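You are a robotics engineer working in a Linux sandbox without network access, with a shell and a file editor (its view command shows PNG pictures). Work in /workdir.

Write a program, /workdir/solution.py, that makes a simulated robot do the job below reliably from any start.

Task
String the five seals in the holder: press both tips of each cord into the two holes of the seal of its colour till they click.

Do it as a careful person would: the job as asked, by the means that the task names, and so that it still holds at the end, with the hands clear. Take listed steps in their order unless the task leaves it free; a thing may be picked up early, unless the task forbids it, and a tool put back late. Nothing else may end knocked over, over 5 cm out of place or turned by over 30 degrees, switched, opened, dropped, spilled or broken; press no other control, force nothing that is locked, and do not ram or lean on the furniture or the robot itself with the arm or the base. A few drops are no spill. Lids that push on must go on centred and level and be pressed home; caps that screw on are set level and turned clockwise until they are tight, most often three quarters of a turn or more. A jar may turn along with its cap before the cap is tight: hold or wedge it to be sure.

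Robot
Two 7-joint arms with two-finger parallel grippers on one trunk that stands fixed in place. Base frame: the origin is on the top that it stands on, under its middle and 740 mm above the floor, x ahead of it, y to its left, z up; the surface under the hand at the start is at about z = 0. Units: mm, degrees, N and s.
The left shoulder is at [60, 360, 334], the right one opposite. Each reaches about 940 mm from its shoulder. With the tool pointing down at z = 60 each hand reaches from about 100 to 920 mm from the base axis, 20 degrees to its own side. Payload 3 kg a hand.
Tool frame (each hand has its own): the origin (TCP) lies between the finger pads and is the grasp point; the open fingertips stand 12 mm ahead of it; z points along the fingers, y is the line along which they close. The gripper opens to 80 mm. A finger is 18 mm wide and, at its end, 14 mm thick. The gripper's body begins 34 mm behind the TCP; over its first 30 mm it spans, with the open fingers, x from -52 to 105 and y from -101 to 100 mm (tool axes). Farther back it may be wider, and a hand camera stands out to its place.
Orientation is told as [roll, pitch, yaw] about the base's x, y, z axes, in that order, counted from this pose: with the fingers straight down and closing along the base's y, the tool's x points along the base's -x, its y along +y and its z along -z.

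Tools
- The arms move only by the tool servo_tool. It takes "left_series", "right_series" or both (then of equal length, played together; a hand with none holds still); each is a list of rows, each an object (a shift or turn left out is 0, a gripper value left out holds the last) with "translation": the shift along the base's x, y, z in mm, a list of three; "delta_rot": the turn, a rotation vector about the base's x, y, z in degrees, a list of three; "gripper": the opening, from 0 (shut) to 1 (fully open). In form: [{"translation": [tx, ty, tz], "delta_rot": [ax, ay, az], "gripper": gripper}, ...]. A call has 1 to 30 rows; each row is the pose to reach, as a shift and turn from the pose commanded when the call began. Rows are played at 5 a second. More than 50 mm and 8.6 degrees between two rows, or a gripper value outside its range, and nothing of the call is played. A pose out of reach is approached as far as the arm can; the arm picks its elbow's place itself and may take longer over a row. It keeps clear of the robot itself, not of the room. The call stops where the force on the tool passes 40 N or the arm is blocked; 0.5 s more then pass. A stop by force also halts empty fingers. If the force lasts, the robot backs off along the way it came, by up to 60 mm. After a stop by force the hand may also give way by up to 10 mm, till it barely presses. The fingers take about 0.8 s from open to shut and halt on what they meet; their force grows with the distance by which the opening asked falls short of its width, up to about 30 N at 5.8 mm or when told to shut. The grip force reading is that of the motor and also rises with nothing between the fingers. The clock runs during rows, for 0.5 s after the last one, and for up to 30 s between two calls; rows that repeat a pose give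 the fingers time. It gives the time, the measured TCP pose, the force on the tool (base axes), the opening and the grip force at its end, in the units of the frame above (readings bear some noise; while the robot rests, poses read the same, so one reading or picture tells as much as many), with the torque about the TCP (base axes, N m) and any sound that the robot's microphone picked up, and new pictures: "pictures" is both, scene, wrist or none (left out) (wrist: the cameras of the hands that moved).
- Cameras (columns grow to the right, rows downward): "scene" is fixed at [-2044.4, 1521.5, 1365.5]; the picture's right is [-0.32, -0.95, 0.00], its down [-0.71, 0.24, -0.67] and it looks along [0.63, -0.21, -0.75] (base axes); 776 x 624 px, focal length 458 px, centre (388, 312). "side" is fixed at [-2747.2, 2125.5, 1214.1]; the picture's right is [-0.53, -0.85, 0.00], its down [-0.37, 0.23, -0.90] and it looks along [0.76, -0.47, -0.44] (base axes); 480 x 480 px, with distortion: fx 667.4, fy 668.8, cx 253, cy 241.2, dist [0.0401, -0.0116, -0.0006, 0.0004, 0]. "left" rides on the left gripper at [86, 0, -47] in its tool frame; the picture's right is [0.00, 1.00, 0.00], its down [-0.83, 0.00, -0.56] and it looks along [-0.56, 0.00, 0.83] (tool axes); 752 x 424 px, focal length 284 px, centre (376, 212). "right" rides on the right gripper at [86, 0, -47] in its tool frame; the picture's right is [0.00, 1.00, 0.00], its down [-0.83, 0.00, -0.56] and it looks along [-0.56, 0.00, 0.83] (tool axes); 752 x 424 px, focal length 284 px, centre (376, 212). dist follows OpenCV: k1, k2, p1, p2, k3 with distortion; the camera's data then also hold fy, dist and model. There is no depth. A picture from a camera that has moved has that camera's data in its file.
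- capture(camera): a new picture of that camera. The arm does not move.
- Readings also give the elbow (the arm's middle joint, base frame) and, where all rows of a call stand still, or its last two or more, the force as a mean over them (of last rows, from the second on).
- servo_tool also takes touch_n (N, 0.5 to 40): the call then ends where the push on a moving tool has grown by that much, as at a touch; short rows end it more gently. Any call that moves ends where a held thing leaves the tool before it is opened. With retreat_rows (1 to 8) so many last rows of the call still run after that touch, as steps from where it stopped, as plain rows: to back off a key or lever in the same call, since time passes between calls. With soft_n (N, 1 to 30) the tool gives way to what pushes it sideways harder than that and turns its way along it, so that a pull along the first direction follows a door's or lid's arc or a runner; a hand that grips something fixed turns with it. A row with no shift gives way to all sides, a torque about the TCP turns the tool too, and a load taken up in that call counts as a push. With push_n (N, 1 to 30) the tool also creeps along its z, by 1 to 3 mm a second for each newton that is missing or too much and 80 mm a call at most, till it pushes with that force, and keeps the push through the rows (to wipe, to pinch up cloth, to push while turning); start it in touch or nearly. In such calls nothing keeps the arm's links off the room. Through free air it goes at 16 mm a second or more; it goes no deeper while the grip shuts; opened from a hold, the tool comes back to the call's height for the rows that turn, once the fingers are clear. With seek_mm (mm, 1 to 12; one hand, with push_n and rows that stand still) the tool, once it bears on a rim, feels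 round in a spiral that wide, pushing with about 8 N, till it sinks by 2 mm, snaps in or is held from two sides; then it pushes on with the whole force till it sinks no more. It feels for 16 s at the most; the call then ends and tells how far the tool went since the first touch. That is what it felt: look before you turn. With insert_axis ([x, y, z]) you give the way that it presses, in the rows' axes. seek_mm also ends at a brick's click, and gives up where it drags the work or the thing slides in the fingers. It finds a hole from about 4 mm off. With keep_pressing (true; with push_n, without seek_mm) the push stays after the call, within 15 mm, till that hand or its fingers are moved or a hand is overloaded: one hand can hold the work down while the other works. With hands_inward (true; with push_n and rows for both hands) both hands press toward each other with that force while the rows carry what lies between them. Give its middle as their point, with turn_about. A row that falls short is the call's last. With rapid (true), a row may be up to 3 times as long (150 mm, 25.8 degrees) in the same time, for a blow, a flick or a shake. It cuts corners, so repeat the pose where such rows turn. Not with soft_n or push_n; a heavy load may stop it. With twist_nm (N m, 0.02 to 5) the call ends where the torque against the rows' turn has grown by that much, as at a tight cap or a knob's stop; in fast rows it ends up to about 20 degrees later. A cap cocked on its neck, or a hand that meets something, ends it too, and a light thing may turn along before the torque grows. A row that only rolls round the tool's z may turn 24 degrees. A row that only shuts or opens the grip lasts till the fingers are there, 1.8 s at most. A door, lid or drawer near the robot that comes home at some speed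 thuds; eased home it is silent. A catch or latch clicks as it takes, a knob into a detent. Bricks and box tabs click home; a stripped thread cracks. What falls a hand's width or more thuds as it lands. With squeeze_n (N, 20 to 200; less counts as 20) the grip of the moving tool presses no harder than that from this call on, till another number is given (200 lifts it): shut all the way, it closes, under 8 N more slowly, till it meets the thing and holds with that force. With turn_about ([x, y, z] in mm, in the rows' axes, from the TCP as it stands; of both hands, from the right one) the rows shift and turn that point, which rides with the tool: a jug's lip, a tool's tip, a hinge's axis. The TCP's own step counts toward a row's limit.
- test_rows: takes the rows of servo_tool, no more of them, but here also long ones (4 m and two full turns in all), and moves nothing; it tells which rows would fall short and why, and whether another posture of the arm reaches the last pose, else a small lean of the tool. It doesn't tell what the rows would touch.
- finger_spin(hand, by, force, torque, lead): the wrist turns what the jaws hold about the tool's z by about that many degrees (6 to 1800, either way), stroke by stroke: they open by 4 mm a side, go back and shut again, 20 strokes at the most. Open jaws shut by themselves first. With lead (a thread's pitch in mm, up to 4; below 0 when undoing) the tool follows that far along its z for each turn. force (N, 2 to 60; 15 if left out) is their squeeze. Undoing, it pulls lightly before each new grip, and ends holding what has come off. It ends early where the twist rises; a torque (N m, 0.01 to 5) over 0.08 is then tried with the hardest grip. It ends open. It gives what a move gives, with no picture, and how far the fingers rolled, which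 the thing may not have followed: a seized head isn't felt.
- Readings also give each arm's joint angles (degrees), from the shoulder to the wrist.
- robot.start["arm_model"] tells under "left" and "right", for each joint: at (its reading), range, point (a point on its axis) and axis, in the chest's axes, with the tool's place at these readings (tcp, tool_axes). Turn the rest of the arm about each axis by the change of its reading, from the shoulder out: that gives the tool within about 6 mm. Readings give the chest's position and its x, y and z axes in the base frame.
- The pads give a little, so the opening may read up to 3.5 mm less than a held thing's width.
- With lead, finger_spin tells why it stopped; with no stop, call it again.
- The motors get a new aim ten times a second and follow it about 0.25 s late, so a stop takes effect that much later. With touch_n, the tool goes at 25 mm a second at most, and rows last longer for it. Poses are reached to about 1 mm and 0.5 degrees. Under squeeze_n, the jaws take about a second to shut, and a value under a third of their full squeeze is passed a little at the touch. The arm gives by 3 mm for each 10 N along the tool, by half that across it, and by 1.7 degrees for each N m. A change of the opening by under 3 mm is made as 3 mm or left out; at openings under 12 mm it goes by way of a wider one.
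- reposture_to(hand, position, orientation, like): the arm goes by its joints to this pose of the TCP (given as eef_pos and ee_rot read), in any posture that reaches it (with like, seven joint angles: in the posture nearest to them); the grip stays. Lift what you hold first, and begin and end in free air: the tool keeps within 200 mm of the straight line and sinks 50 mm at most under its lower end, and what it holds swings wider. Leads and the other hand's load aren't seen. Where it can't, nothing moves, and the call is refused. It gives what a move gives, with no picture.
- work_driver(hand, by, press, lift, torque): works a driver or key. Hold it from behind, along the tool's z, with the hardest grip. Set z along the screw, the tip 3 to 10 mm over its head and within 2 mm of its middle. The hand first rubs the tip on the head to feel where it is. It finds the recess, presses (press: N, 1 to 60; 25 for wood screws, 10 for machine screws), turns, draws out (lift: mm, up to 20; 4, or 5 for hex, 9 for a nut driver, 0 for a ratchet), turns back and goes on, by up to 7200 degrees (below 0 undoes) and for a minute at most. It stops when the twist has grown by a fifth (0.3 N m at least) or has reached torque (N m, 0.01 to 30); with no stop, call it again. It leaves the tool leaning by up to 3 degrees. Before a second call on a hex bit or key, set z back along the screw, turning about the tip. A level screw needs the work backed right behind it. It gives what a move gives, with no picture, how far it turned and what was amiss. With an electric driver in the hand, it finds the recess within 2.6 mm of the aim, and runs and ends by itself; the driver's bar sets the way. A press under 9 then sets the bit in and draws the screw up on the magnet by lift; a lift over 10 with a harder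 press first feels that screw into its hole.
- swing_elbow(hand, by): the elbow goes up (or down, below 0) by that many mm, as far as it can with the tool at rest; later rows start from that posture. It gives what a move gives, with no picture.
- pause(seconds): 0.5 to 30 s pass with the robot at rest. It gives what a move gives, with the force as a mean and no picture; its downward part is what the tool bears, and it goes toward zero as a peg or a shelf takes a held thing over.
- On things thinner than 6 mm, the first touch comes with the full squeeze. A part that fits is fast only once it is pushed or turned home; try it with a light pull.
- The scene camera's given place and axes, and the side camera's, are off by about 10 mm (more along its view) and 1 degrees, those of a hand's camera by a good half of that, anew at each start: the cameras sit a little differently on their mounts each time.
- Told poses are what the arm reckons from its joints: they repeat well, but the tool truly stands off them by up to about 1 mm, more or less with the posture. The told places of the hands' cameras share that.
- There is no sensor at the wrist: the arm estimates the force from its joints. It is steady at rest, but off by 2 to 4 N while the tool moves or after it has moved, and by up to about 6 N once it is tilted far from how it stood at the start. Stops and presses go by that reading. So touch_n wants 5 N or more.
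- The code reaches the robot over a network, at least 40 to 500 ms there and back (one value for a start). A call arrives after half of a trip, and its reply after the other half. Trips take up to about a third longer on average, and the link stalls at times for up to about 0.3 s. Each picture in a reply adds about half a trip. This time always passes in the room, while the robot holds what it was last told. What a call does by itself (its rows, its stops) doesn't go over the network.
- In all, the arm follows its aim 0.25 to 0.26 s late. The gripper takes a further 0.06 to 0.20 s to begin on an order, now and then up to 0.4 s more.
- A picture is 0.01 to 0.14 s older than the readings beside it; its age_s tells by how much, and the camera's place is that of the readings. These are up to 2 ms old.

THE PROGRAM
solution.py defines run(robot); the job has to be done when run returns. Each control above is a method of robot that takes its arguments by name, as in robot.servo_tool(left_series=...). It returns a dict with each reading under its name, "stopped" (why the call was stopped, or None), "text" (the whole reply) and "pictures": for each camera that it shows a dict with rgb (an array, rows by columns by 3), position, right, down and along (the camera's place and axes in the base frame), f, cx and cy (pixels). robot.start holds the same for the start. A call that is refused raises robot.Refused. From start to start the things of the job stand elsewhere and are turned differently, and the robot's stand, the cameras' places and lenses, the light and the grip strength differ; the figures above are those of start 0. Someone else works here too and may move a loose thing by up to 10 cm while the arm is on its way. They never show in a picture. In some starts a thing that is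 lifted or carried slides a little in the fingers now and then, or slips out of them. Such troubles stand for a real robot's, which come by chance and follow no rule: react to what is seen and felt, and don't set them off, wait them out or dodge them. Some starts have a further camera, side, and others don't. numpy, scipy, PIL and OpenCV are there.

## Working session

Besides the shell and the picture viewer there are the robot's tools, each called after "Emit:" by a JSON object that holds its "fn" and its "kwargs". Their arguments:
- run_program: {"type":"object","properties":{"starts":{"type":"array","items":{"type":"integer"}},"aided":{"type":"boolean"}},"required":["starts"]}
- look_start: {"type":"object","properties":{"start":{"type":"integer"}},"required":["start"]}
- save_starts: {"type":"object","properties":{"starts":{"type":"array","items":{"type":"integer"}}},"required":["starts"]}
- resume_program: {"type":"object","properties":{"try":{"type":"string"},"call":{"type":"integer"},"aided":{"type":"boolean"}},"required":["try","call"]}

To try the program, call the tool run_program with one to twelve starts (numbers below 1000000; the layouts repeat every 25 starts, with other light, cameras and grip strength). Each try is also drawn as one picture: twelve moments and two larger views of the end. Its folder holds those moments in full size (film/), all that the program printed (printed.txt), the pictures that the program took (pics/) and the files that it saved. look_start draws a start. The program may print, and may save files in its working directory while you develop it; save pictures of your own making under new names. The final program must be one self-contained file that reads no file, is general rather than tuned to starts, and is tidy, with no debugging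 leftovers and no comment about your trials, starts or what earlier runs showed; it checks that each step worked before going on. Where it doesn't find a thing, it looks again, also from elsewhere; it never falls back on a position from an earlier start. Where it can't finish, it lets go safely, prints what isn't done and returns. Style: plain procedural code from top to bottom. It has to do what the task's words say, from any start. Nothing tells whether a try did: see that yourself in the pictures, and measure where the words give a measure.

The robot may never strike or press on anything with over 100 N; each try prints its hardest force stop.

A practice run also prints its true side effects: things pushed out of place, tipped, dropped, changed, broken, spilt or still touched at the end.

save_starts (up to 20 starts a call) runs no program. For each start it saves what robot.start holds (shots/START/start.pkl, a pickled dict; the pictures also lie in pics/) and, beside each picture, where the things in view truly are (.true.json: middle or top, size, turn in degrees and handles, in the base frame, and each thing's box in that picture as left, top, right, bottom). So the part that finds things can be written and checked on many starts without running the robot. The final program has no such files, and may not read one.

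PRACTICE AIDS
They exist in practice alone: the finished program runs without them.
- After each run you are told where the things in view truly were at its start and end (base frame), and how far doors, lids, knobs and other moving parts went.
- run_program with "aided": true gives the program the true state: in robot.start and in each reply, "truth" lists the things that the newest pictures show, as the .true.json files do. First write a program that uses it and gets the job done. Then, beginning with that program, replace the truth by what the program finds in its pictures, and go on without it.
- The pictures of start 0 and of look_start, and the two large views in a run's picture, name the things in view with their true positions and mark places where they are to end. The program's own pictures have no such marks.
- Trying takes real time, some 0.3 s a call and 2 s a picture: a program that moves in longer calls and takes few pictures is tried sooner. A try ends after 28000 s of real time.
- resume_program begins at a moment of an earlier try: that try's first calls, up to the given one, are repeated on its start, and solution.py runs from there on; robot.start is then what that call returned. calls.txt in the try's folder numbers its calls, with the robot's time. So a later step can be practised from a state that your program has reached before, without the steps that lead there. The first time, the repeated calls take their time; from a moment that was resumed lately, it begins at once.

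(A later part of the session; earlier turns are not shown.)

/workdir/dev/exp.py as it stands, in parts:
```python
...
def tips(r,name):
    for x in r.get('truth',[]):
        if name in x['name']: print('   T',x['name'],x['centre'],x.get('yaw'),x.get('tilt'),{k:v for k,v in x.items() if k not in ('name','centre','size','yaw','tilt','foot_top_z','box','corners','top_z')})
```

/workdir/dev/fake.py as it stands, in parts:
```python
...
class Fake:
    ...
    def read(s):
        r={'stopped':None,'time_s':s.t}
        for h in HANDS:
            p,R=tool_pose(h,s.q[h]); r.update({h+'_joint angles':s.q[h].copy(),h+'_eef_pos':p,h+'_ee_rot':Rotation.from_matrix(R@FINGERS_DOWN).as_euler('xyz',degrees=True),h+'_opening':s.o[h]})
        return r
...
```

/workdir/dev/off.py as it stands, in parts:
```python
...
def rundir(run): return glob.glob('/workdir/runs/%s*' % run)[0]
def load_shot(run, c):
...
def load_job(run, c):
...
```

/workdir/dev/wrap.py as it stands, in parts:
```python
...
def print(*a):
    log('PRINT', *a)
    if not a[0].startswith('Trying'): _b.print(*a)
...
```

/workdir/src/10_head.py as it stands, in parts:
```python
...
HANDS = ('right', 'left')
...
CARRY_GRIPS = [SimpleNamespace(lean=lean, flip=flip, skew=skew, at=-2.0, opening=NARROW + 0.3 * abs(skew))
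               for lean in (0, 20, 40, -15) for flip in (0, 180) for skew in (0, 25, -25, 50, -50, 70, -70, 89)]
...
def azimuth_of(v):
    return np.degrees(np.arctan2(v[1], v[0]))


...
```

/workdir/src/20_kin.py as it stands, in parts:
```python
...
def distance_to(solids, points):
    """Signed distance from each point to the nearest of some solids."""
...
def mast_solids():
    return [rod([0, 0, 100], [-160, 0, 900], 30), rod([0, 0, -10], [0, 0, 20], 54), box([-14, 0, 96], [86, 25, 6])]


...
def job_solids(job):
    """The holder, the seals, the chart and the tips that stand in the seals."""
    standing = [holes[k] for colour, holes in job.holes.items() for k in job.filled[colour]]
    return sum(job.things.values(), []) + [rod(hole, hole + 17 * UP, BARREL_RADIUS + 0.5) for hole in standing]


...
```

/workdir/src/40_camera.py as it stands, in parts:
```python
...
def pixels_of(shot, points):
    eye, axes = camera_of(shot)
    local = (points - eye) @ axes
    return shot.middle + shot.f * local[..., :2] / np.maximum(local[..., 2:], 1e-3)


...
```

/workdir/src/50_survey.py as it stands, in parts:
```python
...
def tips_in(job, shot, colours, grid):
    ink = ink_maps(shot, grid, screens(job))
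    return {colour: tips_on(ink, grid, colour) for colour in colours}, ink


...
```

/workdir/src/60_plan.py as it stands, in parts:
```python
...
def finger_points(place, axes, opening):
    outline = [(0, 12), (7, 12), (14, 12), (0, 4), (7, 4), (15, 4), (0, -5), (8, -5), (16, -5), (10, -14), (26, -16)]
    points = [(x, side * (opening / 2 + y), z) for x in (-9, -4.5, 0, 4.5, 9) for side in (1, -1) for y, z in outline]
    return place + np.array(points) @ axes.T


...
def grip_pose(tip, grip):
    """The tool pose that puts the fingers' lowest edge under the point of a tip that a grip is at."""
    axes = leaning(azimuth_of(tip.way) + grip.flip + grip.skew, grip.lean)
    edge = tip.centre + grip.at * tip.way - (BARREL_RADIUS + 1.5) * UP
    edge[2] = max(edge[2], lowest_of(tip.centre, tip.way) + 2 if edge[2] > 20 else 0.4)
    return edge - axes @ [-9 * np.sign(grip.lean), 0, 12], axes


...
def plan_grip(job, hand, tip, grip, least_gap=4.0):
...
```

```bash
cd /workdir && cat src/50_survey.py src/60_plan.py
```

```text
# ---------------------------------------------------------------- finding the things

def look_from(job, hand, target, azimuth, lean, distance):
    """A shot of a target from about the given side, or None where the arm cannot get there."""
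    for less_lean, farther in ((0, 0), (8, 20), (16, 50)):
        place, axes = view_pose(target, azimuth, lean - less_lean, distance + farther)
        q = best_posture(hand, place, axes, surroundings(job, hand), job.now[hand + '_opening'], joints(job, hand))
        if q is not None:
            try:
                travel(job, hand, q)
                return look(job, hand)
            except Setback as setback:
                log('view failed', setback)  #D
                continue
    return None


def park(job, hand):
    if np.linalg.norm(pose(job, hand)[0] - tool_pose(hand, PARKED)[0]) > 20:
        travel(job, hand, PARKED)


def take_turn(job, hand):
    """The arms work one at a time, as the room between them is small."""
    park(job, OTHER[hand])
    job.hand = hand


def place_holder(job):
    """Sets the holder's line and solids from the seals found so far."""
    middles = np.array(sorted((holes.mean(0) for holes in job.holes.values()), key=lambda middle: middle[1]))
    job.along = unit((middles[-1] - middles[0]) * [1, 1, 0])
    job.back = np.cross(job.along, UP)
    job.holder = (middles[0] + middles[-1]) / 2 * [1, 1, 0]
    job.frame = np.stack([job.back, job.along, UP], 1)
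    unknown = max(2 * SEAL_PITCH - np.linalg.norm(middles[-1] - middles[0]) / 2, 0)
    length = HOLDER_HALF[1] + unknown
    pockets = [middles[0] + k * SEAL_PITCH * job.along for k in range(-4, 5)]
    job.things['holder'] = [box(job.holder + HOLDER_HALF[2] * UP, [HOLDER_HALF[0], length, HOLDER_HALF[2]], job.frame)]
    job.things['seals'] = [box(pocket - 12 * UP, [SEAL_HALF[0] + 1.5, SEAL_HALF[1] + 1.5, 12], job.frame)
                           for pocket in pockets if abs((pocket - job.holder) @ job.along) < length]


def calibrate(job, hand):
    """Looks at the seals from several sides to learn where they are and how this hand's camera sits."""
    take_turn(job, hand)
    set_fingers(job, hand, NARROW)
    shots, sightings, target = [], [], np.append(MAP_MIDDLE, 0)
    for azimuth, lean, distance, beyond in CALIBRATION_VIEWS:
        shot = look_from(job, hand, target + [beyond, 0, 0], -SIDE[hand] * azimuth, lean, distance)
        seen = seals_in(shot, target, (50 if shots else 140, 380)) if shot else {}
        if len(seen) >= 2:
            shots.append(shot)
            sightings.append(seen)
            target = np.median([holes.mean(0) for holes in sightings[0].values()], 0) * [1, 0.5, 0.5]
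        if len(shots) >= 4:
            holes, error = fit_mount(shots, sightings)
            log('mount', hand, job.mount[hand], np.sort(error)[[len(error) // 2, -1]], [len(s) for s in sightings])  #D
            if np.percentile(error, 80) < 1.5:
                job.holes.update(holes)
                place_holder(job)
                return shots
    raise Setback('the seals were not found')


def place_chart(job, shots):
    chart = find_chart(shots, job.holder[0] + HOLDER_HALF[0])
    log('chart', chart)  #D
    if chart:
        job.things['chart'] = chart_solids(chart[0] - 6 * heading(chart[1]), chart[1], CHART_WIDTH / 2 + 8)
        job.board = job.things['chart'][:1]


def screens(job):
    """Boxes round the bright or coloured things that could be mistaken for cords."""
    feet = [box(shoulder(hand) * [1, 1, 0] + [-40, 0, 15], [112, 92, 15]) for hand in HANDS]
    standing = [box(job.holes[colour][k] + 10 * UP, [5, 5, 11]) for colour in job.holes for k in job.filled[colour]]
    return job.things['seals'] + job.board + feet + standing


def tips_in(job, shot, colours, grid):
    ink = ink_maps(shot, grid, screens(job))
    return {colour: tips_on(ink, grid, colour) for colour in colours}, ink


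def check_seals(job, shot):
    """Adds the seals that were hidden so far, and takes back the tips whose holes are seen to be open."""
    for colour, holes in seals_in(shot, job.holder, (40, 380)).items():
        job.holes.setdefault(colour, holes)
    spots = holes_in(shot, job.holder, (40, 380))
    for colour, holes in job.holes.items():
        for k in list(job.filled[colour]):
            if any(np.linalg.norm(spot - holes[k]) < 3.5 for spot in spots):
                print(f'Trying again: a {colour} tip is not in its hole.')
                job.filled[colour].remove(k)
                job.unheard.discard((colour, k))
                job.setbacks[colour] += 1


def survey(job, colours):
    """Maps the cords and their loose tips from above, and from more sides while a tip of some colours is missing."""
    job.tips = {colour: [] for colour in COLOURS}
    for number, (ahead, aside, azimuth, lean, distance) in enumerate(SURVEY_VIEWS):
        target = np.array([job.holder[0] + ahead, aside, 0])
        shot = look_from(job, job.hand, target, -SIDE[job.hand] * azimuth, lean, distance)
        if shot is None:
            continue
        if number == 0:
            check_seals(job, shot)
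        found, ink = tips_in(job, shot, COLOURS, job.grid)
        if number == 0 or job.ink is None:
            job.ink = ink
        if number == 0: log('open', ' '.join(''.join('oX.-'[(k in job.filled[c]) + 2 * (not any(np.linalg.norm(p - job.holes[c][k]) < 4 for p in holes_in(shot, job.holes[c][k], (10, 10))))] for k in (0, 1)) for c in job.holes))  #D
        for colour, tips in job.tips.items():
            for tip in found[colour]:
                is_new = all(np.linalg.norm(tip.centre - known.centre) > 7 + 12 * number for known in tips)
                if tip.score > 1.15 and is_new and len(tips) + len(job.filled[colour]) < 2:
                    tips.append(tip)
        if all(len(job.tips[colour]) + len(job.filled[colour]) == 2 for colour in colours):
            break
    log('survey', number, ' '.join(c[:2] + ''.join('(%d,%d,%d)' % (*t.centre[:2], azimuth_of(t.way)) for t in job.tips[c]) for c in colours))  #D


def locate_tip(job, shots, tip):
    """Measures a tip in two near shots."""
    grid = level_grid(tip.centre, (70, 70), tip.centre[2], 1)
    first, second = (tips_in(job, shot, [tip.colour], grid)[0][tip.colour] for shot in shots)
    eyes = [camera_of(shot)[0] for shot in shots]
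    pairs = []
    for a in first:
        for b in second:
            centre, miss = crossing(*eyes, a.centre, b.centre)
            if miss < 5 and -8 < centre[2] < 70 and a.way @ b.way > 0.3 and a.score + b.score > 2:
                pairs.append(SimpleNamespace(colour=tip.colour, centre=centre, way=unit(a.way + b.way)))
    if not pairs:
        raise Setback(f'the {tip.colour} tip is not where it was seen')
    found = fit_tip(shots, min(pairs, key=lambda pair: np.linalg.norm(pair.centre - tip.centre)))
    log('fit', found.centre, round(azimuth_of(found.way)), round(np.degrees(np.arcsin(found.way[2]))), truth(job, found))  #D
    if abs(found.way[2] + 0.02) < 0.09:
        found.way = unit(found.way * [1, 1, 0])
    above_bench = lowest_of(found.centre, found.way)
    if above_bench < 2.5:
        sight = found.centre - (eyes[0] + eyes[1]) / 2
        found.centre = found.centre - sight * above_bench / sight[2]
    return found


def check_held(job, shots):
    """Finds the pin of the held tip in some shots, and follows it where it has slid in the fingers."""
    held = job.held
    (along, aside), brass = slide_in(shots, held)
    held.centre = held.centre + along * held.way + [0, aside, 0]
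    log('held', along, aside, 'brass %.2f' % brass, truth(job, SimpleNamespace(colour=held.colour, centre=shots[-1].place + shots[-1].axes @ held.centre)))  #D
    if brass < 0.6:
        raise Setback(f'the {held.colour} tip sits badly in the fingers')


def refresh_holes(job, shot, colour):
    """Follows a seal, which has play in its pocket, by those of its holes that a shot shows."""
    holes = job.holes[colour]
    shifts = [spot - holes[k] for spot in holes_in(shot, holes.mean(0), (14, 26)) for k in (0, 1)
              if k not in job.filled[colour] and np.linalg.norm(spot - holes[k]) < 5]
    log('holes', holes.mean(0), [s[:2] for s in shifts], truth(job, colour))  #D
    if shifts:
        job.holes[colour] = holes + np.mean(shifts[:2], 0) * [0.5, 0.5, 0]


# ---------------------------------------------------------------- planning a step

def finger_points(place, axes, opening):
    outline = [(0, 12), (7, 12), (14, 12), (0, 4), (7, 4), (15, 4), (0, -5), (8, -5), (16, -5), (10, -14), (26, -16)]
    points = [(x, side * (opening / 2 + y), z) for x in (-9, -4.5, 0, 4.5, 9) for side in (1, -1) for y, z in outline]
    return place + np.array(points) @ axes.T


def fingers_fit(job, place, axes, opening):
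    return distance_to(job_solids(job) + mast_solids(), finger_points(place, axes, opening)).min() > 1.5


def ink_under(job, middle, azimuth, along, across, weights):
    """The area of cord in a rectangle of the bench, with a weight for each colour."""
    points = middle + along[:, None, None] * heading(azimuth) + across[None, :, None] * heading(azimuth + 90)
    cells = np.float32(points - job.grid[0, 0])
    return sum(weight * cv2.remap(job.ink[colour], cells[..., 1], cells[..., 0], cv2.INTER_LINEAR).sum()
               for colour, weight in weights.items())


def is_rough(grip):
    """Whether a grip takes a tip so nearly end to end that there is no telling how it will sit."""
    return abs(grip.skew) > 60


def grip_pose(tip, grip):
    """The tool pose that puts the fingers' lowest edge under the point of a tip that a grip is at."""
    axes = leaning(azimuth_of(tip.way) + grip.flip + grip.skew, grip.lean)
    edge = tip.centre + grip.at * tip.way - (BARREL_RADIUS + 1.5) * UP
    edge[2] = max(edge[2], lowest_of(tip.centre, tip.way) + 2 if edge[2] > 20 else 0.4)
    return edge - axes @ [-9 * np.sign(grip.lean), 0, 12], axes


def in_hand(tip, place, axes):
    """A tip's place and direction in the tool's axes, once the fingers have shut on it."""
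    return SimpleNamespace(colour=tip.colour, centre=(tip.centre - place) @ axes * [1, 0, 1], way=unit(tip.way @ axes * [1, 0, 1]))


def grip_clutter(job, tip, grip):
    """How much the cords and tips that lie near a tip are in the way of a grip."""
    place, axes = grip_pose(tip, grip)
    beside = np.arange(7 + abs(grip.skew) / 5, grip.opening / 2 + 15)
    along = np.arange(-5.0, 6) if grip.lean > 30 else np.arange(-9.0, 10)
    middle, azimuth = tip.centre + grip.at * tip.way, azimuth_of(tip.way) + grip.skew
    cords = (ink_under(job, middle, azimuth, along, np.append(beside, -beside), dict.fromkeys(COLOURS, 1))
             + ink_under(job, middle, azimuth, along[along < 5], np.arange(1 - beside[0], beside[0]),
                         {colour: 0.6 for colour in COLOURS if colour != tip.colour}))
    others = [rod(other.centre - 10 * other.way, other.centre + 11 * other.way, BARREL_RADIUS)
              for tips in job.tips.values() for other in tips
              if other.colour != tip.colour or np.linalg.norm(other.centre - tip.centre) > 7]
    return cords / len(along) + 12 * (distance_to(others, finger_points(place, axes, grip.opening)).min() < 1)


def plan_grip(job, hand, tip, grip, least_gap=4.0):
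    place, axes = grip_pose(tip, grip)
    plan = fingers_fit(job, place, axes, grip.opening) and reach(job, hand, place, axes, grip.opening, PICK_LIFT, least_gap)
    if not plan:
        return None
    plan.tip, plan.grip = tip, grip
    return plan


def press_options(job, hand, held, hole):
    """The ways to press a held tip into a hole, from behind the holder or from before it.

    The camera is on the side of the hole that is filled last, so that the fingers stay clear of the first tip."""
    holes = job.holes[held.colour]
    camera_side = 1 if bool(job.filled[held.colour]) == (hole == 1) else -1
    beside = holes.mean(0) + camera_side * SEAL_PITCH * job.along
    crowded = any(job.filled[colour] and np.linalg.norm(pair.mean(0) - beside) < 30 for colour, pair in job.holes.items())
    lean = -np.degrees(np.arctan2(held.way[0], held.way[2]))
    for behind in (1, -1):
        for swing in (40, 48, 56, 33, 63):
            axes = leaning(azimuth_of(behind * job.back) + behind * camera_side * swing, lean)
            place = holes[hole] - axes @ (held.centre + TIP_END * held.way) - PIN_DEPTH * UP
            plan = reach(job, hand, place, axes, NARROW, PRESS_LIFT)
            if plan:
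                plan.merit += 2 * behind - abs(swing - 44) / 4 - crowded * swing / 5 - abs(plan.hover[4] - 50) / 30
                plan.hole = hole
                yield plan


def leaves_room(job, held, hole):
    """Whether the other hole of a seal can still be reached once this one is filled."""
    job.filled[held.colour].append(hole)
    reachable = any(next(press_options(job, hand, held, 1 - hole), None) for hand in HANDS)
    job.filled[held.colour].pop()
    return reachable


def plan_press(job, hand, held):
    filled = job.filled[held.colour]
    holes = [1 - filled[0]] if filled else [hole for hole in (0, 1) if leaves_room(job, held, hole)]
    return max((plan for hole in holes for plan in press_options(job, hand, held, hole)), key=lambda plan: plan.merit, default=None)


def pressing_hands(job, colour):
    """The hands that can press the next tip of a colour home, the better one first."""
    tip = SimpleNamespace(colour=colour, centre=BARREL_RADIUS * UP, way=heading(0))
    held = in_hand(tip, *grip_pose(tip, PRESS_GRIP))
    plans = [plan for plan in (plan_press(job, hand, held) for hand in HANDS) if plan]
    return [plan.hand for plan in sorted(plans, key=lambda plan: -plan.merit - 8 * (plan.hand == job.hand))]


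def misses_at(job, tip):
    return sum(np.linalg.norm(tip.centre - earlier) < 8 for earlier in job.missed)


def plan_stringing(job, tip, hands, most_clutter):
    """A grip from which a tip can go straight into its seal, or None."""
    if abs(tip.way[2]) > 0.4 or grip_clutter(job, tip, PRESS_GRIP) + 2 * misses_at(job, tip) > most_clutter:
        return None
    return next((plan for plan in (plan_grip(job, hand, tip, PRESS_GRIP) for hand in hands) if plan), None)


def span_to_seal(job, tip):
    return np.linalg.norm((tip.centre + TIP_TAIL * tip.way - job.holes[tip.colour].mean(0))[:2])


def resting_spots(job, colour, hands, mate):
    """Free places before a seal where a tip of its colour can lie to be taken for pressing, the best first."""
    weights = {other: 0.4 if other == colour else 1 for other in COLOURS}
    seal = job.holes[colour].mean(0) * [1, 1, 0]
    spots = []
    for ahead, aside, turn in np.mgrid[-165:-124:13, -110:111:10, -50:51:25].reshape(3, -1).T:
        azimuth = azimuth_of(-job.back) + turn
        spot = SimpleNamespace(colour=colour, centre=seal + job.frame @ [ahead, aside, BARREL_RADIUS], way=heading(azimuth))
        if span_to_seal(job, spot) < SLACK_SPAN - 10 and (mate is None or 40 < np.linalg.norm(spot.centre - mate.centre) < 130):
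            cords = ink_under(job, spot.centre, azimuth, np.arange(-20.0, 17), np.arange(-25.0, 26), weights)
            tried = sum(np.linalg.norm(spot.centre - earlier) < 25 for earlier in job.laid[colour])
            spot.cost = cords / 12 + abs(ahead + 145) / 25 + abs(aside) / 80 + abs(turn) / 40 + 2 * tried
            spots.append(spot)
    for spot in sorted(spots, key=lambda spot: spot.cost):
        turned_spots = [SimpleNamespace(colour=colour, centre=spot.centre, way=rot([0, 0, a]) @ spot.way) for a in (-10, 10)]
        if any(all(plan_grip(job, hand, tip, PRESS_GRIP, 6) for tip in turned_spots) for hand in hands):
            yield spot


def plan_laying(job, hand, held, grip, spot):
    """How to lay a held tip on a spot, coming in pin first so that the cord trails behind it."""
    axes = leaning(azimuth_of(spot.way) + grip.flip, grip.lean)
    place = spot.centre - axes @ held.centre
    lowest = min(finger_points(place, axes, NARROW)[:, 2].min() - 0.6, lowest_of(spot.centre, axes @ held.way))
    for behind in (35, 0):
        plan = reach(job, hand, place - lowest * UP, axes, NARROW, PICK_LIFT - behind * spot.way)
        if plan:
            plan.spot = spot
            return plan
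    return None


def plan_moving(job, tips, spots, hands):
    """The best grip to carry one of some tips to one of some spots, or None."""
    options = [(grip_clutter(job, tip, grip) + abs(grip.skew) / 8 + abs(grip.lean) / 30 + 3 * (hand != job.hand)
                + 4 * misses_at(job, tip) + job.dice.uniform(0, 1 + 2 * job.setbacks[tip.colour]), hand, tip, grip)
               for tip in tips for grip in CARRY_GRIPS for hand in hands]
    best = None
    for cost, hand, tip, grip in sorted(options, key=lambda option: option[0]):
        if best and cost > best.cost:
            break
        plan = plan_grip(job, hand, tip, grip)
        if plan:
            held = in_hand(tip, plan.place, plan.axes)
            laying = next((way for way in (plan_laying(job, hand, held, grip, spot) for spot in spots) if way), None)
            if laying:
                plan.cost = (cost + laying.spot.cost - spots[0].cost + max(35 - plan.merit, 0) / 5
                             + np.abs(laying.hover - plan.hover).max() / 100)
                if not best or plan.cost < best.cost:
                    best = plan
    return best


def lies_over_holder(job, colour):
    """Whether a cord reaches over the holder, other than to its own seal."""
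    behind = any((tip.centre - job.holder) @ job.back > -HOLDER_HALF[0] for tip in job.tips[colour])
    over = ink_under(job, job.holder, azimuth_of(job.back), np.arange(-18.0, 40), np.arange(-195.0, 195), {colour: 1})
    return behind or (not job.filled[colour] and over > 80)


def plan_step(job, colour):
    """What to do next with a cord: press a tip home, or first lay one where that can be done."""
    tips = job.tips[colour]
    if not tips or colour not in job.holes:
        return None
    hands = pressing_hands(job, colour)
    moves = len(job.laid[colour])
    draped = lies_over_holder(job, colour)
    missing = 2 - len(tips) - len(job.filled[colour])
    direct = [plan_stringing(job, tip, hands, 1 + 0.7 * max(moves - 2, 0)) for tip in tips]
    ready = [tip for tip, plan in zip(tips, direct) if plan and span_to_seal(job, tip) < SLACK_SPAN]
    for tip, plan in zip(tips, direct):
        if plan and (any(other is not tip for other in ready) or job.filled[colour] or moves >= 3 - 2 * missing):
            return SimpleNamespace(pick=plan, spots=None, cost=15 * missing)
    mate = ready[0] if ready and len(tips) == 2 else None
    spots = list(islice(resting_spots(job, colour, hands, mate), 14))
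    plan = plan_moving(job, [tip for tip in tips if tip is not mate], spots, HANDS)
    if plan:
        cost = plan.cost + spots[0].cost + spots[-1].cost + 15 * missing - 50 * draped
        return SimpleNamespace(pick=plan, spots=spots, mate=mate, draped=draped, cost=cost)
    plan = next((plan for plan in direct if plan), None)
    return plan and SimpleNamespace(pick=plan, spots=None, cost=15)
```

```bash
cd /workdir && cat src/70_act.py src/80_run.py; cat /tmp/a.py; cat dev/sub.py dev/pic.py; ls runs
```

```text
# ---------------------------------------------------------------- handling a tip

def side_step(job, plan):
    """A posture beside a plan's hover, for a second look at the tip."""
    turn, length, rise = np.mgrid[0:360:45, 35:51:15, 5:66:30].reshape(3, -1)
    shifts = length[:, None] * heading(azimuth_of(plan.axes[:, 1]) + turn) + rise[:, None] * UP
    q = shifted(plan.hand, np.tile(plan.hover, (len(shifts), 1)), shifts)
    gap = np.minimum(clearances(plan.hand, q, surroundings(job, plan.hand), plan.opening).min(1), 2 * joint_room(q).min(1))
    best = np.argmax(2 * np.minimum(gap, 16) + length / 3 + 8 * np.abs(np.cos(np.radians(turn))) - rise / 8)
    if gap[best] < 5:
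        raise Setback('there is no room to look at the tip')
    return q[best]


def lift_force(job):
    return job.now[job.hand + '_wrist_force'][2]


def bear_down(job, force, floor, step=1.5):
    """Lowers the tool step by step till it meets a force or a height, or till a click is heard."""
    for _ in range(25):
        if job.clicked or lift_force(job) > force or pose(job, job.hand)[0][2] < floor:
            break
        reply = play(job, job.hand, [{'translation': [0, 0, -step]}])
        job.trace = getattr(job, 'trace', '') + ' %.1f:%.0f' % (pose(job, job.hand)[0][2] - floor, lift_force(job))  #D
        if reply['stopped']:
            break


def shut_on(job, plan):
    """Sets the fingers down on both sides of a tip and shuts them; job.held then tells how it sits in them."""
    hand, tip = plan.hand, plan.tip
    glide_freely(job, hand, plan.place + 12 * UP, plan.axes)
    glide(job, hand, plan.place + (2.5 if plan.grip is PRESS_GRIP else 0.8) * UP, plan.axes, stride=2, touch_n=8)
    if plan.grip is PRESS_GRIP:
        job.clicked = False
        bear_down(job, lift_force(job) + 3, plan.place[2] - 1.8, 1.0)
    high = pose(job, hand)[0][2] - plan.place[2]
    if high > (2.0 if plan.grip is PRESS_GRIP else 3.5):
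        log('high', high, vars(job).pop('trace', ''))  #D
        raise Setback('something lies under the fingers')
    set_fingers(job, hand, 0)
    log('gripped', '%.1f' % high, pose(job, hand)[0] - plan.place, job.now[hand + '_opening'], vars(job).pop('trace', ''))  #D
    if not is_rough(plan.grip) and not BARREL_RADIUS < job.now[hand + '_opening'] < 2 * BARREL_RADIUS + 3:
        raise Setback(f'the fingers missed the {tip.colour} tip')
    place, axes = pose(job, hand)
    felt_bench = plan.grip is PRESS_GRIP and tip.centre[2] < 2 * BARREL_RADIUS
    job.held = in_hand(tip, place - felt_bench * min(high, 1.2) * UP, axes)
    job.held.grip = plan.grip


def check_grip(job):
    if job.now[job.hand + '_opening'] < BARREL_RADIUS and not is_rough(job.held.grip):
        raise Setback(f'the {job.held.colour} tip slipped out of the fingers')


def pick_up(job, step):
    """Measures a tip from near by, grips it and lifts it."""
    plan = step.pick
    hand = plan.hand
    take_turn(job, hand)
    if abs(job.now[hand + '_opening'] - plan.opening) > 3:
        set_fingers(job, hand, plan.opening)
    travel(job, hand, side_step(job, plan))
    shots = [look(job, hand)]
    glide_freely(job, hand, plan.place + plan.lift, plan.axes)
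    shots.append(look(job, hand))
    tip = locate_tip(job, shots, plan.tip)
    plan.tip.centre, plan.tip.way = tip.centre, tip.way
    closer = plan_grip(job, hand, tip, plan.grip, 2) or (step.spots and plan_moving(job, [tip], step.spots, [hand]))
    if not closer:
        raise Setback(f'the {tip.colour} tip cannot be taken as it lies')
    if abs(job.now[hand + '_opening'] - closer.opening) > 3:
        set_fingers(job, hand, closer.opening)
    if np.linalg.norm(closer.place - plan.place) > 10 or np.linalg.norm(rotvec(closer.axes @ plan.axes.T)) > 12:
        travel(job, hand, closer.hover)
    shut_on(job, closer)
    glide_freely(job, hand, closer.place + closer.lift)
    check_grip(job)


def corners_by_seal(job):
    """A way on which the wrist turns before the seal, where the cord is slack and hangs clear of the bench."""
    ahead = 65 if job.filled[job.held.colour] else 90
    return np.tile(job.holes[job.held.colour].mean(0) - ahead * job.back + 85 * UP, (2, 1))


def corners_aloft(job, start, end, height):
    """A way on which the whole cord is lifted off what it lies on, and comes down slantwise where there is room."""
    others = {colour: 1 for colour in COLOURS if colour != job.held.colour}

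    def crowding(place):
        cords = ink_under(job, place, 0, np.arange(-40.0, 41), np.arange(-40.0, 41), others)
        return cords + 0.5 * np.linalg.norm(place - start) + 10 * max(abs(place[1]) - 190, 0)

    middle = end + ((job.holder - end) @ job.back - 135) * job.back
    landing = min((middle + side * 125 * job.along for side in (1, -1)), key=crowding)
    return np.array([start, landing]) * [1, 1, 0] + height * UP


def carry(job, goal, corners):
    travel(job, job.hand, goal, corners)
    check_grip(job)


def lay_down(job, spots, mate=None, draped=False):
    """Lays the held tip on the first of some spots that it can reach, without pulling at the cord's other end."""
    hand, held = job.hand, job.held
    plan = next((way for way in (plan_laying(job, hand, held, held.grip, spot) for spot in spots) if way), None)
    if not plan:
        raise Setback(f'there is no place to lay the {held.colour} tip')
    log('lay', plan.spot.centre, round(azimuth_of(plan.spot.way)), round(plan.spot.cost, 1), draped)  #D
    job.laid[held.colour].append(plan.spot.centre)
    start, end = pose(job, hand)[0], plan.place + plan.lift
    corners = (start + np.outer(ROUTE_SHARES[1:3], end - start)) * [1, 1, 0] + CARRY_HEIGHT * UP
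    if job.filled[held.colour]:
        if draped or np.abs(plan.hover - joints(job, hand)).max() > 60:
            corners = corners_by_seal(job)
        if draped:
            corners[0] = (start + 2 * job.holes[held.colour].mean(0)) / 3
            corners[:, 2] = 215
    elif draped or (not mate and np.linalg.norm(end - start) > 120):
        corners = corners_aloft(job, start, end, CORD_LENGTH + (120 if draped else 35))
    carry(job, plan.hover, corners)
    glide_freely(job, hand, plan.place + (0.5 if is_rough(held.grip) else 0.2) * plan.lift, plan.axes)
    glide(job, hand, plan.place, stride=2, touch_n=7)
    set_fingers(job, hand, max(NARROW, job.now[hand + '_opening'] + 8))
    job.held = None
    glide(job, hand, pose(job, hand)[0] + 14 * UP)
    glide_freely(job, hand, end)


def enter_hole(job, plan, hole):
    """Feels for a hole with the held tip's pin, and presses the tip in till it clicks or the grip gives."""
    hand, held = job.hand, job.held
    across = plan.axes[:, 1]
    job.clicked = False
    for ahead, aside in PROBES:
        mouth = hole - plan.axes @ (held.centre + TIP_END * held.way) + ahead * np.cross(across, UP) + aside * across
        glide_freely(job, hand, mouth + 3 * UP, plan.axes, stride=6)
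        look(job, hand)  #D
        log('above', ahead, aside, hole, truth(job, SimpleNamespace(colour=held.colour, centre=hole + 17.5 * UP)), truth(job, held.colour))  #D
        unloaded = min(lift_force(job), 4)
        play(job, hand, [{'translation': (mouth + UP - pose(job, hand)[0]).tolist()}])
        bear_down(job, unloaded + 12, mouth[2] - 4)
        log('probe', '%.0f' % unloaded, vars(job).pop('trace', ''))  #D
        if job.clicked or mouth[2] - pose(job, hand)[0][2] > 2.0:
            bear_down(job, unloaded + 28, mouth[2] - PIN_DEPTH - 1.5)
            play(job, hand, [{'translation': [0, 0, rise]} for rise in (-1, -1, 2)])
            log('pushed', job.clicked, vars(job).pop('trace', ''))  #D
            return
        glide(job, hand, mouth + 3 * UP, stride=3)
    glide(job, hand, plan.place + plan.lift)
    raise Setback(f'the {held.colour} tip did not find its hole')


def press_tail(job, hole):
    """Drives home a tip that stands in its hole: the fingers, set upright and nearly shut round the cord, bear on it."""
    hand = job.hand
    here, facing = pose(job, hand)
    tail = hole + (TIP_SHOULDER - TIP_TAIL) * UP
    for lean, swing in ((0, 0), (0, 15), (0, -15), (-10, 0), (-10, 20), (-10, -20), (-20, 0), (-30, 0), (-45, 0)):
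        axes = leaning(azimuth_of(facing[:, 0]) + swing, lean)
        home = tail - axes @ [min(-lean / 6, 7.5), 0, 12]
        shift, turn = home + 9 * UP - here, rotvec(axes @ facing.T)
        q = np.vstack([shifted(hand, joints(job, hand)[None], share * shift, share * turn) for share in (0.5, 1)])
        if joint_room(q).min() > 4 and clearances(hand, q, surroundings(job, hand), NARROW)[:, :-4].min() > 5:
            break
    glide(job, hand, home + 9 * UP, axes)
    home = tail - pose(job, hand)[1] @ [min(-lean / 6, 7.5), 0, 12]
    glide_freely(job, hand, home + 7 * UP)
    set_fingers(job, hand, 2 * CORD_RADIUS + 1)
    look(job, hand)  #D
    log('tail', lean, swing, joints(job, hand) - q[-1], truth(job, SimpleNamespace(colour=job.colour, centre=hole + 5.5 * UP)), job.now[hand + '_opening'])  #D
    bear_down(job, min(lift_force(job), 4) + 29, home[2] - 8)
    look(job, hand)  #D
    log('tailed', job.clicked, vars(job).pop('trace', ''), truth(job, SimpleNamespace(colour=job.colour, centre=hole + 5.5 * UP)), job.now[hand + '_opening'])  #D
    play(job, hand, [{'translation': [0, 0, 3]}])
    set_fingers(job, hand, NARROW)


def press_home(job):
    """Presses the held tip into its seal till it clicks, and lets go of it."""
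    hand, held = job.hand, job.held
    check_held(job, [look(job, hand)])
    plan = plan_press(job, hand, held)
    if not plan:
        raise Setback(f'the {held.colour} seal is out of reach')
    log('press', plan.hole, round(azimuth_of(plan.axes[:, 0])), round(plan.merit))  #D
    job.colour = held.colour  #D
    carry(job, plan.hover, corners_by_seal(job))
    shots = [look(job, hand)]
    glide_freely(job, hand, plan.place + 34 * UP, plan.axes)
    shots.append(look(job, hand))
    check_held(job, shots)
    refresh_holes(job, shots[0], held.colour)
    hole = job.holes[held.colour][plan.hole]
    enter_hole(job, plan, hole)
    set_fingers(job, hand, NARROW)
    job.held = None
    job.filled[held.colour].append(plan.hole)
    job.unheard.add((held.colour, plan.hole))
    for _ in range(2):
        if not job.clicked:
            press_tail(job, hole)
    if job.clicked:
        job.unheard.remove((held.colour, plan.hole))
    place, axes = pose(job, hand)
    glide(job, hand, place - 12 * axes[:, 2] + 14 * UP, stride=6)
    glide_freely(job, hand, plan.place + plan.lift)


def recover(job):
    """Lays down what the hand still holds, opens it and takes it off the bench."""
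    hand = job.hand
    if job.held and job.now[hand + '_opening'] > CORD_RADIUS:
        try:
            lay_down(job, islice(resting_spots(job, job.held.colour, HANDS, None), 20))
        except Setback:
            glide(job, hand, pose(job, hand)[0] - 15 * UP, stride=3, touch_n=6)
    job.held = None
    set_fingers(job, hand, max(NARROW, job.now[hand + '_opening'] + 4))
    place = pose(job, hand)[0]
    if place[2] < 50:
        glide(job, hand, np.append(place[:2], 58))
    set_fingers(job, hand, NARROW)


# ---------------------------------------------------------------- the job

def new_job(robot):
    """What is known at the start: till they are seen, the holder and the chart may stand anywhere along the bench."""
    things = {'holder': [box([280, 0, 0], [60, 300, SEAL_TOP + 4])], 'seals': [],
              'chart': chart_solids(np.array([310.0, 0, 0]), 0, 420) + [box([540, 0, 0], [100, 420, 182])]}
    return SimpleNamespace(robot=robot, now=dict(robot.start), hand=None, held=None, things=things, board=[],
                           mount={hand: np.zeros(6) for hand in HANDS}, holes={}, tips={}, ink=None, missed=[],
                           grid=level_grid(MAP_MIDDLE, MAP_HALF, BARREL_RADIUS, 1), dice=np.random.default_rng(0),
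                           filled={colour: [] for colour in COLOURS}, laid={colour: [] for colour in COLOURS},
                           setbacks=dict.fromkeys(COLOURS, 0), clicked=False, unheard=set())


def open_colours(job):
    return [colour for colour in COLOURS if len(job.filled[colour]) < 2 and job.setbacks[colour] < MOST_SETBACKS]


def choose_step(job, colours, current):
    """Stays with the cord in hand as long as that goes well; else takes the one that is easiest to do."""
    step = plan_step(job, current) if current in colours else None
    if step:
        return step
    steps = [step for step in (plan_step(job, colour) for colour in colours if colour != current) if step]
    log('choices', [(step.pick.tip.colour, round(step.cost, 1)) for step in steps])  #D
    return min(steps, key=lambda step: step.cost + 3 * job.setbacks[step.pick.tip.colour], default=None)


def string_seals(job):
    current = None
    for _ in range(MOST_STEPS):
        survey(job, [current] if current in open_colours(job) else open_colours(job))
        if not open_colours(job):
            return
        step = choose_step(job, open_colours(job), current)
        if not step:
            raise Setback('no loose tip can be taken')
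        current = step.pick.tip.colour
        log('STEP', current, 'move' if step.spots else 'press', step.pick.hand, step.pick.tip.centre, tuple(vars(step.pick.grip).values())[:3], round(grip_clutter(job, step.pick.tip, step.pick.grip), 1))  #D
        try:
            pick_up(job, step)
            if step.spots:
                lay_down(job, step.spots, step.mate, step.draped)
            else:
                press_home(job)
        except Setback as setback:
            print(f'Trying again: {setback}.')
            job.setbacks[current] += 1
            job.missed.append(step.pick.tip.centre)
            recover(job)
            if job.setbacks[current] % 3 == 0:
                current = None


def run(robot):
    job = new_job(robot)
    try:
        for hand in reversed(HANDS):
            shots = calibrate(job, hand)
        place_chart(job, shots[::2])
        string_seals(job)
    except Setback as setback:
        print(f'Giving up: {setback}.')
    for hand in HANDS:
        try:
            park(job, hand)
        except Setback as setback:
            print(f'The {hand} arm stays where it is: {setback}.')
    undone = [f'{colour} ({2 - len(job.filled[colour])} of 2 tips)' for colour in COLOURS if len(job.filled[colour]) < 2]
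    print('Not strung: ' + ', '.join(undone) if undone else 'All five seals are strung.')
exec(open('/workdir/dev/off.py').read())
job = load_job('014_start114', 470); job.things.pop('standing tips'); job.unheard=set()
for col in ('gold', 'blue', 'white'):
    s = plan_step(job, col); print(col, s and (s.pick.hand, s.pick.tip.centre, s.pick.grip, round(s.cost), lies_over_holder(job, col)))
job.tips['blue'] = [t for t in job.tips['blue'] if t.centre[0] > 225]
s = plan_step(job, 'blue'); p = s.pick; print(p.hand, p.tip, p.grip, p.hover)
job.held = in_hand(p.tip, p.place, p.axes); job.now[OTHER[p.hand] + '_joint angles'] = PARKED
l = next(w for w in (plan_laying(job, p.hand, job.held, p.grip, sp) for sp in s.spots) if w)
c = corners_aloft(job, p.place + p.lift, l.place + l.lift, 270); print(c, l.place)
for q in plan_way(new_way(job, p.hand, p.hover, l.hover, c), p.hover, l.hover, job.dice, 0): print('  ', q.round(), tool_pose(p.hand, q)[0].round())
def sub(f, a, b):
    f = '/workdir/' + f
    s = open(f).read(); assert s.count(a) == 1, (f, a, s.count(a)); open(f, 'w').write(s.replace(a, b))
def redef(f, name, text):
    import re
    f = '/workdir/' + f
    s = open(f).read()
    m = re.search(r'^def %s\(.*?(?=^\n\n|\Z)' % name, s, re.S | re.M)
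    assert m, name
    end = m.end() + (2 if not text else 0)
    open(f, 'w').write(s[:m.start()] + text.lstrip('\n') + s[end:])
import sys, glob, re, os, cv2, numpy as np
# pic.py run cols scale crop call...
run, cols, scale, crop = sys.argv[1], int(sys.argv[2]), float(sys.argv[3]), sys.argv[4]
d = glob.glob('/workdir/runs/%s*' % run)[0]
num = lambda f: int(re.findall(r'\d+', os.path.basename(f))[0])
shots = sorted(map(num, glob.glob(d + '/shot*.pkl')))
pics = sorted([f for f in glob.glob(d + '/pics/*.png') if num(f) > 0], key=num)
ims = []
for c in sys.argv[5:]:
    k = int(np.argmin([abs(s - int(c)) for s in shots]))
    im = cv2.imread(pics[k])
    if crop != '-':
        x0, y0, x1, y1 = map(int, crop.split(',')); im = im[y0:y1, x0:x1]
    im = cv2.resize(im, None, fx=scale, fy=scale, interpolation=cv2.INTER_CUBIC if scale > 1 else cv2.INTER_AREA)
    cv2.putText(im, 'c%d' % shots[k], (4, 16), 0, 0.5, (0, 255, 255), 1)
    ims.append(im)
while len(ims) % cols: ims.append(0 * ims[0])
cv2.imwrite('/tmp/v.png', np.vstack([np.hstack(ims[i:i + cols]) for i in range(0, len(ims), cols)]))
002_start1
004_start3
005_start3
006_start3
007_start3
008_start3
009_start3
010_start100
010_start101
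010_start102
010_start103
011_start104
011_start105
011_start106
011_start107
011_start108
011_start109
011_start110
011_start111
011_start112
011_start113
011_start114
011_start121
012_start109
012_start110
012_start114
013_start103
013_start109
013_start110
013_start114
014_start103
014_start109
014_start110
014_start114
```

```bash
cd /workdir && cat > /tmp/b.py <<'E'
exec(open('/workdir/dev/off.py').read())
job = load_job('014_start114', 470); job.things.pop('standing tips'); job.unheard=set()
d = rundir('014_start114')
n = max(k for k in map(num, glob.glob(d + '/job*.pkl')) if k <= 470)
ss = sorted(k for k in map(num, glob.glob(d + '/shot*.pkl')) if k > n)[:4]
print(n, ss, job.filled)
for m in ss:
    shot = load_shot('014_start114', m)
    found, ink = tips_in(job, shot, ['blue'], job.grid)
    print(m, [(t.centre[:2], round(azimuth_of(t.way)), round(t.score,2)) for t in found['blue']], [(t['centre'], t.get('yaw')) for t in shot.truth if t['name']=='blue cord tip'], pixels_of(shot, np.array([238,73,4.])))
E
python3 /tmp/b.py; tail -15 runs/014_start114/log.txt | cut -c1-200
```

```text
454 [458, 462, 465, 484] {'red': [1, 0], 'gold': [], 'blue': [], 'green': [0, 1], 'white': []}
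458 [(array([ 136.6, -139.8]), -110, 1.56), (array([238. ,  72.5]), 110, 1.22)] [([238.0, 73.0, 5.0], 14.0), ([136.0, -139.0, 4.0], 158.0)] [435.8 211. ]
462 [(array([237.3,  77.7]), 130, 1.31), (array([ 135. , -138.5]), -110, 1.18), (array([241. ,  27.3]), -140, 0.94), (array([255.4,  44.6]), 60, 0.92), (array([248.7,  61.9]), 110, 0.9), (array([172., -28.]), -110, 0.8), (array([221.1,  13.5]), -150, 0.79)] [([238.0, 73.0, 5.0], 14.0), ([136.0, -139.0, 4.0], 158.0)] [412.6 258.4]
465 [(array([238.1,  76.5]), 130, 1.39), (array([248.8,  28. ]), 20, 0.97), (array([258.,  44.]), -50, 0.92), (array([175.2, -22. ]), -110, 0.9), (array([195.9,   3.5]), -150, 0.88), (array([211.6,  11.5]), -150, 0.84), (array([156.9, -90.8]), 60, 0.81), (array([187.5,  -2.6]), -140, 0.81), (array([ 141.9, -123.6]), -110, 0.79)] [([238.0, 73.0, 5.0], 14.0)] [334.7 306.8]
484 [(array([ 136.6, -139.8]), -110, 1.84), (array([238. ,  73.3]), 110, 1.21)] [([238.0, 73.0, 5.0], 14.0), ([136.0, -139.0, 4.0], 158.0)] [536.1 174.8]
 557 c424 pushed True True -0  3.9:1 2.7:3 2.0:4 1.5:7 0.8:11 0.5:12 -0.4:15 5.4:18 3.2:15 1.4:16
 571 c432 open -- oo oo -- oo
 571 c432 survey 0 {'gold': [(199.0, 163.0, -30), (180.0, 130.0, -30)], 'blue': [(137.0, -140.0, -110), (239.0, 72.0, 110)], 'white': [(193.0, -78.0, 0), (189.0, -40.0, 0)]}
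 571 c432 choices [('gold', 3.0), ('blue', 10), ('white', 5.7)]
 571 c432 STEP gold move right [199. 163.   4.] (0, 180, 0, -2.0) 0.0
 584 c439 fit [198.7 164.4   3.5] -31 2 T-me [ 1.3 -1.4  0.5] yaw -121.0 tilt 90
 592 c445 gripped 0.2 [-0.1 -0.5  0.3] 6.6  2.8:-1 2.1:0 2.0:2
 593 c446 lay [132.  10.   4.] -180 0.2 False
 613 c458 open -- oo oo -- oo
 613 c458 survey 0 {'gold': [(132.0, 6.0, 180), (180.0, 130.0, -30)], 'blue': [(137.0, -140.0, -110), (238.0, 72.0, 110)], 'white': [(192.0, -78.0, 0), (189.0, -40.0, 0)]}
 613 c458 STEP gold move right [180. 130.   4.] (-15, 180, 0, -2.0) 0.0
 627 c465 fit [179.2 130.8   3.4] -30 2 T-me [ 0.8 -0.8  0.6] yaw -120.0 tilt 90
 635 c472 gripped -0.0 [ 0.7  0.4 -0. ] 6.6  3.2:-2 2.2:-2 1.8:-1 1.8:1
 636 c473 lay [106.   49.9   4. ] -180 1.3 False
 658 c485 PRINT Not strung: gold (2 of 2 tips), blue (2 of 2 tips), white (2 of 2 tips)
```

```bash
cd /workdir && cat > /tmp/b.py <<'E'
exec(open('/workdir/dev/off.py').read())
job = load_job('014_start114', 470); job.things.pop('standing tips'); job.unheard=set()
tip = [t for t in job.tips['blue'] if t.centre[0] > 225][0]
print(tip, job.holder, job.back, (tip.centre - job.holder) @ job.back, (tip.centre + 14.5*tip.way - job.holder) @ job.back, (tip.centre - 14.5*tip.way - job.holder) @ job.back)
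for g in CARRY_GRIPS:
    place, axes = grip_pose(tip, g)
    d = distance_to(job_solids(job) + mast_solids(), finger_points(place, axes, g.opening)).min()
    if d > -3: print(g.lean, g.flip, g.skew, round(d,1), [bool(plan_grip(job, h, tip, g)) for h in HANDS])
E
python3 /tmp/b.py; python3 dev/pic.py 014_start114 2 3 260,180,500,380 462 465
```

```text
namespace(colour='blue', centre=array([238. ,  72.5,   4. ]), way=array([-0.3,  0.9,  0. ]), score=1.2198526) [271.1 -69.8   0. ] [ 1.  0. -0.] -32.819111755640044 -37.75108638437523 -27.887137126904864
0 0 70 0.1 [False, False]
0 180 70 0.1 [False, False]
20 0 70 -0.5 [False, False]
-15 180 70 1.8 [False, False]
```

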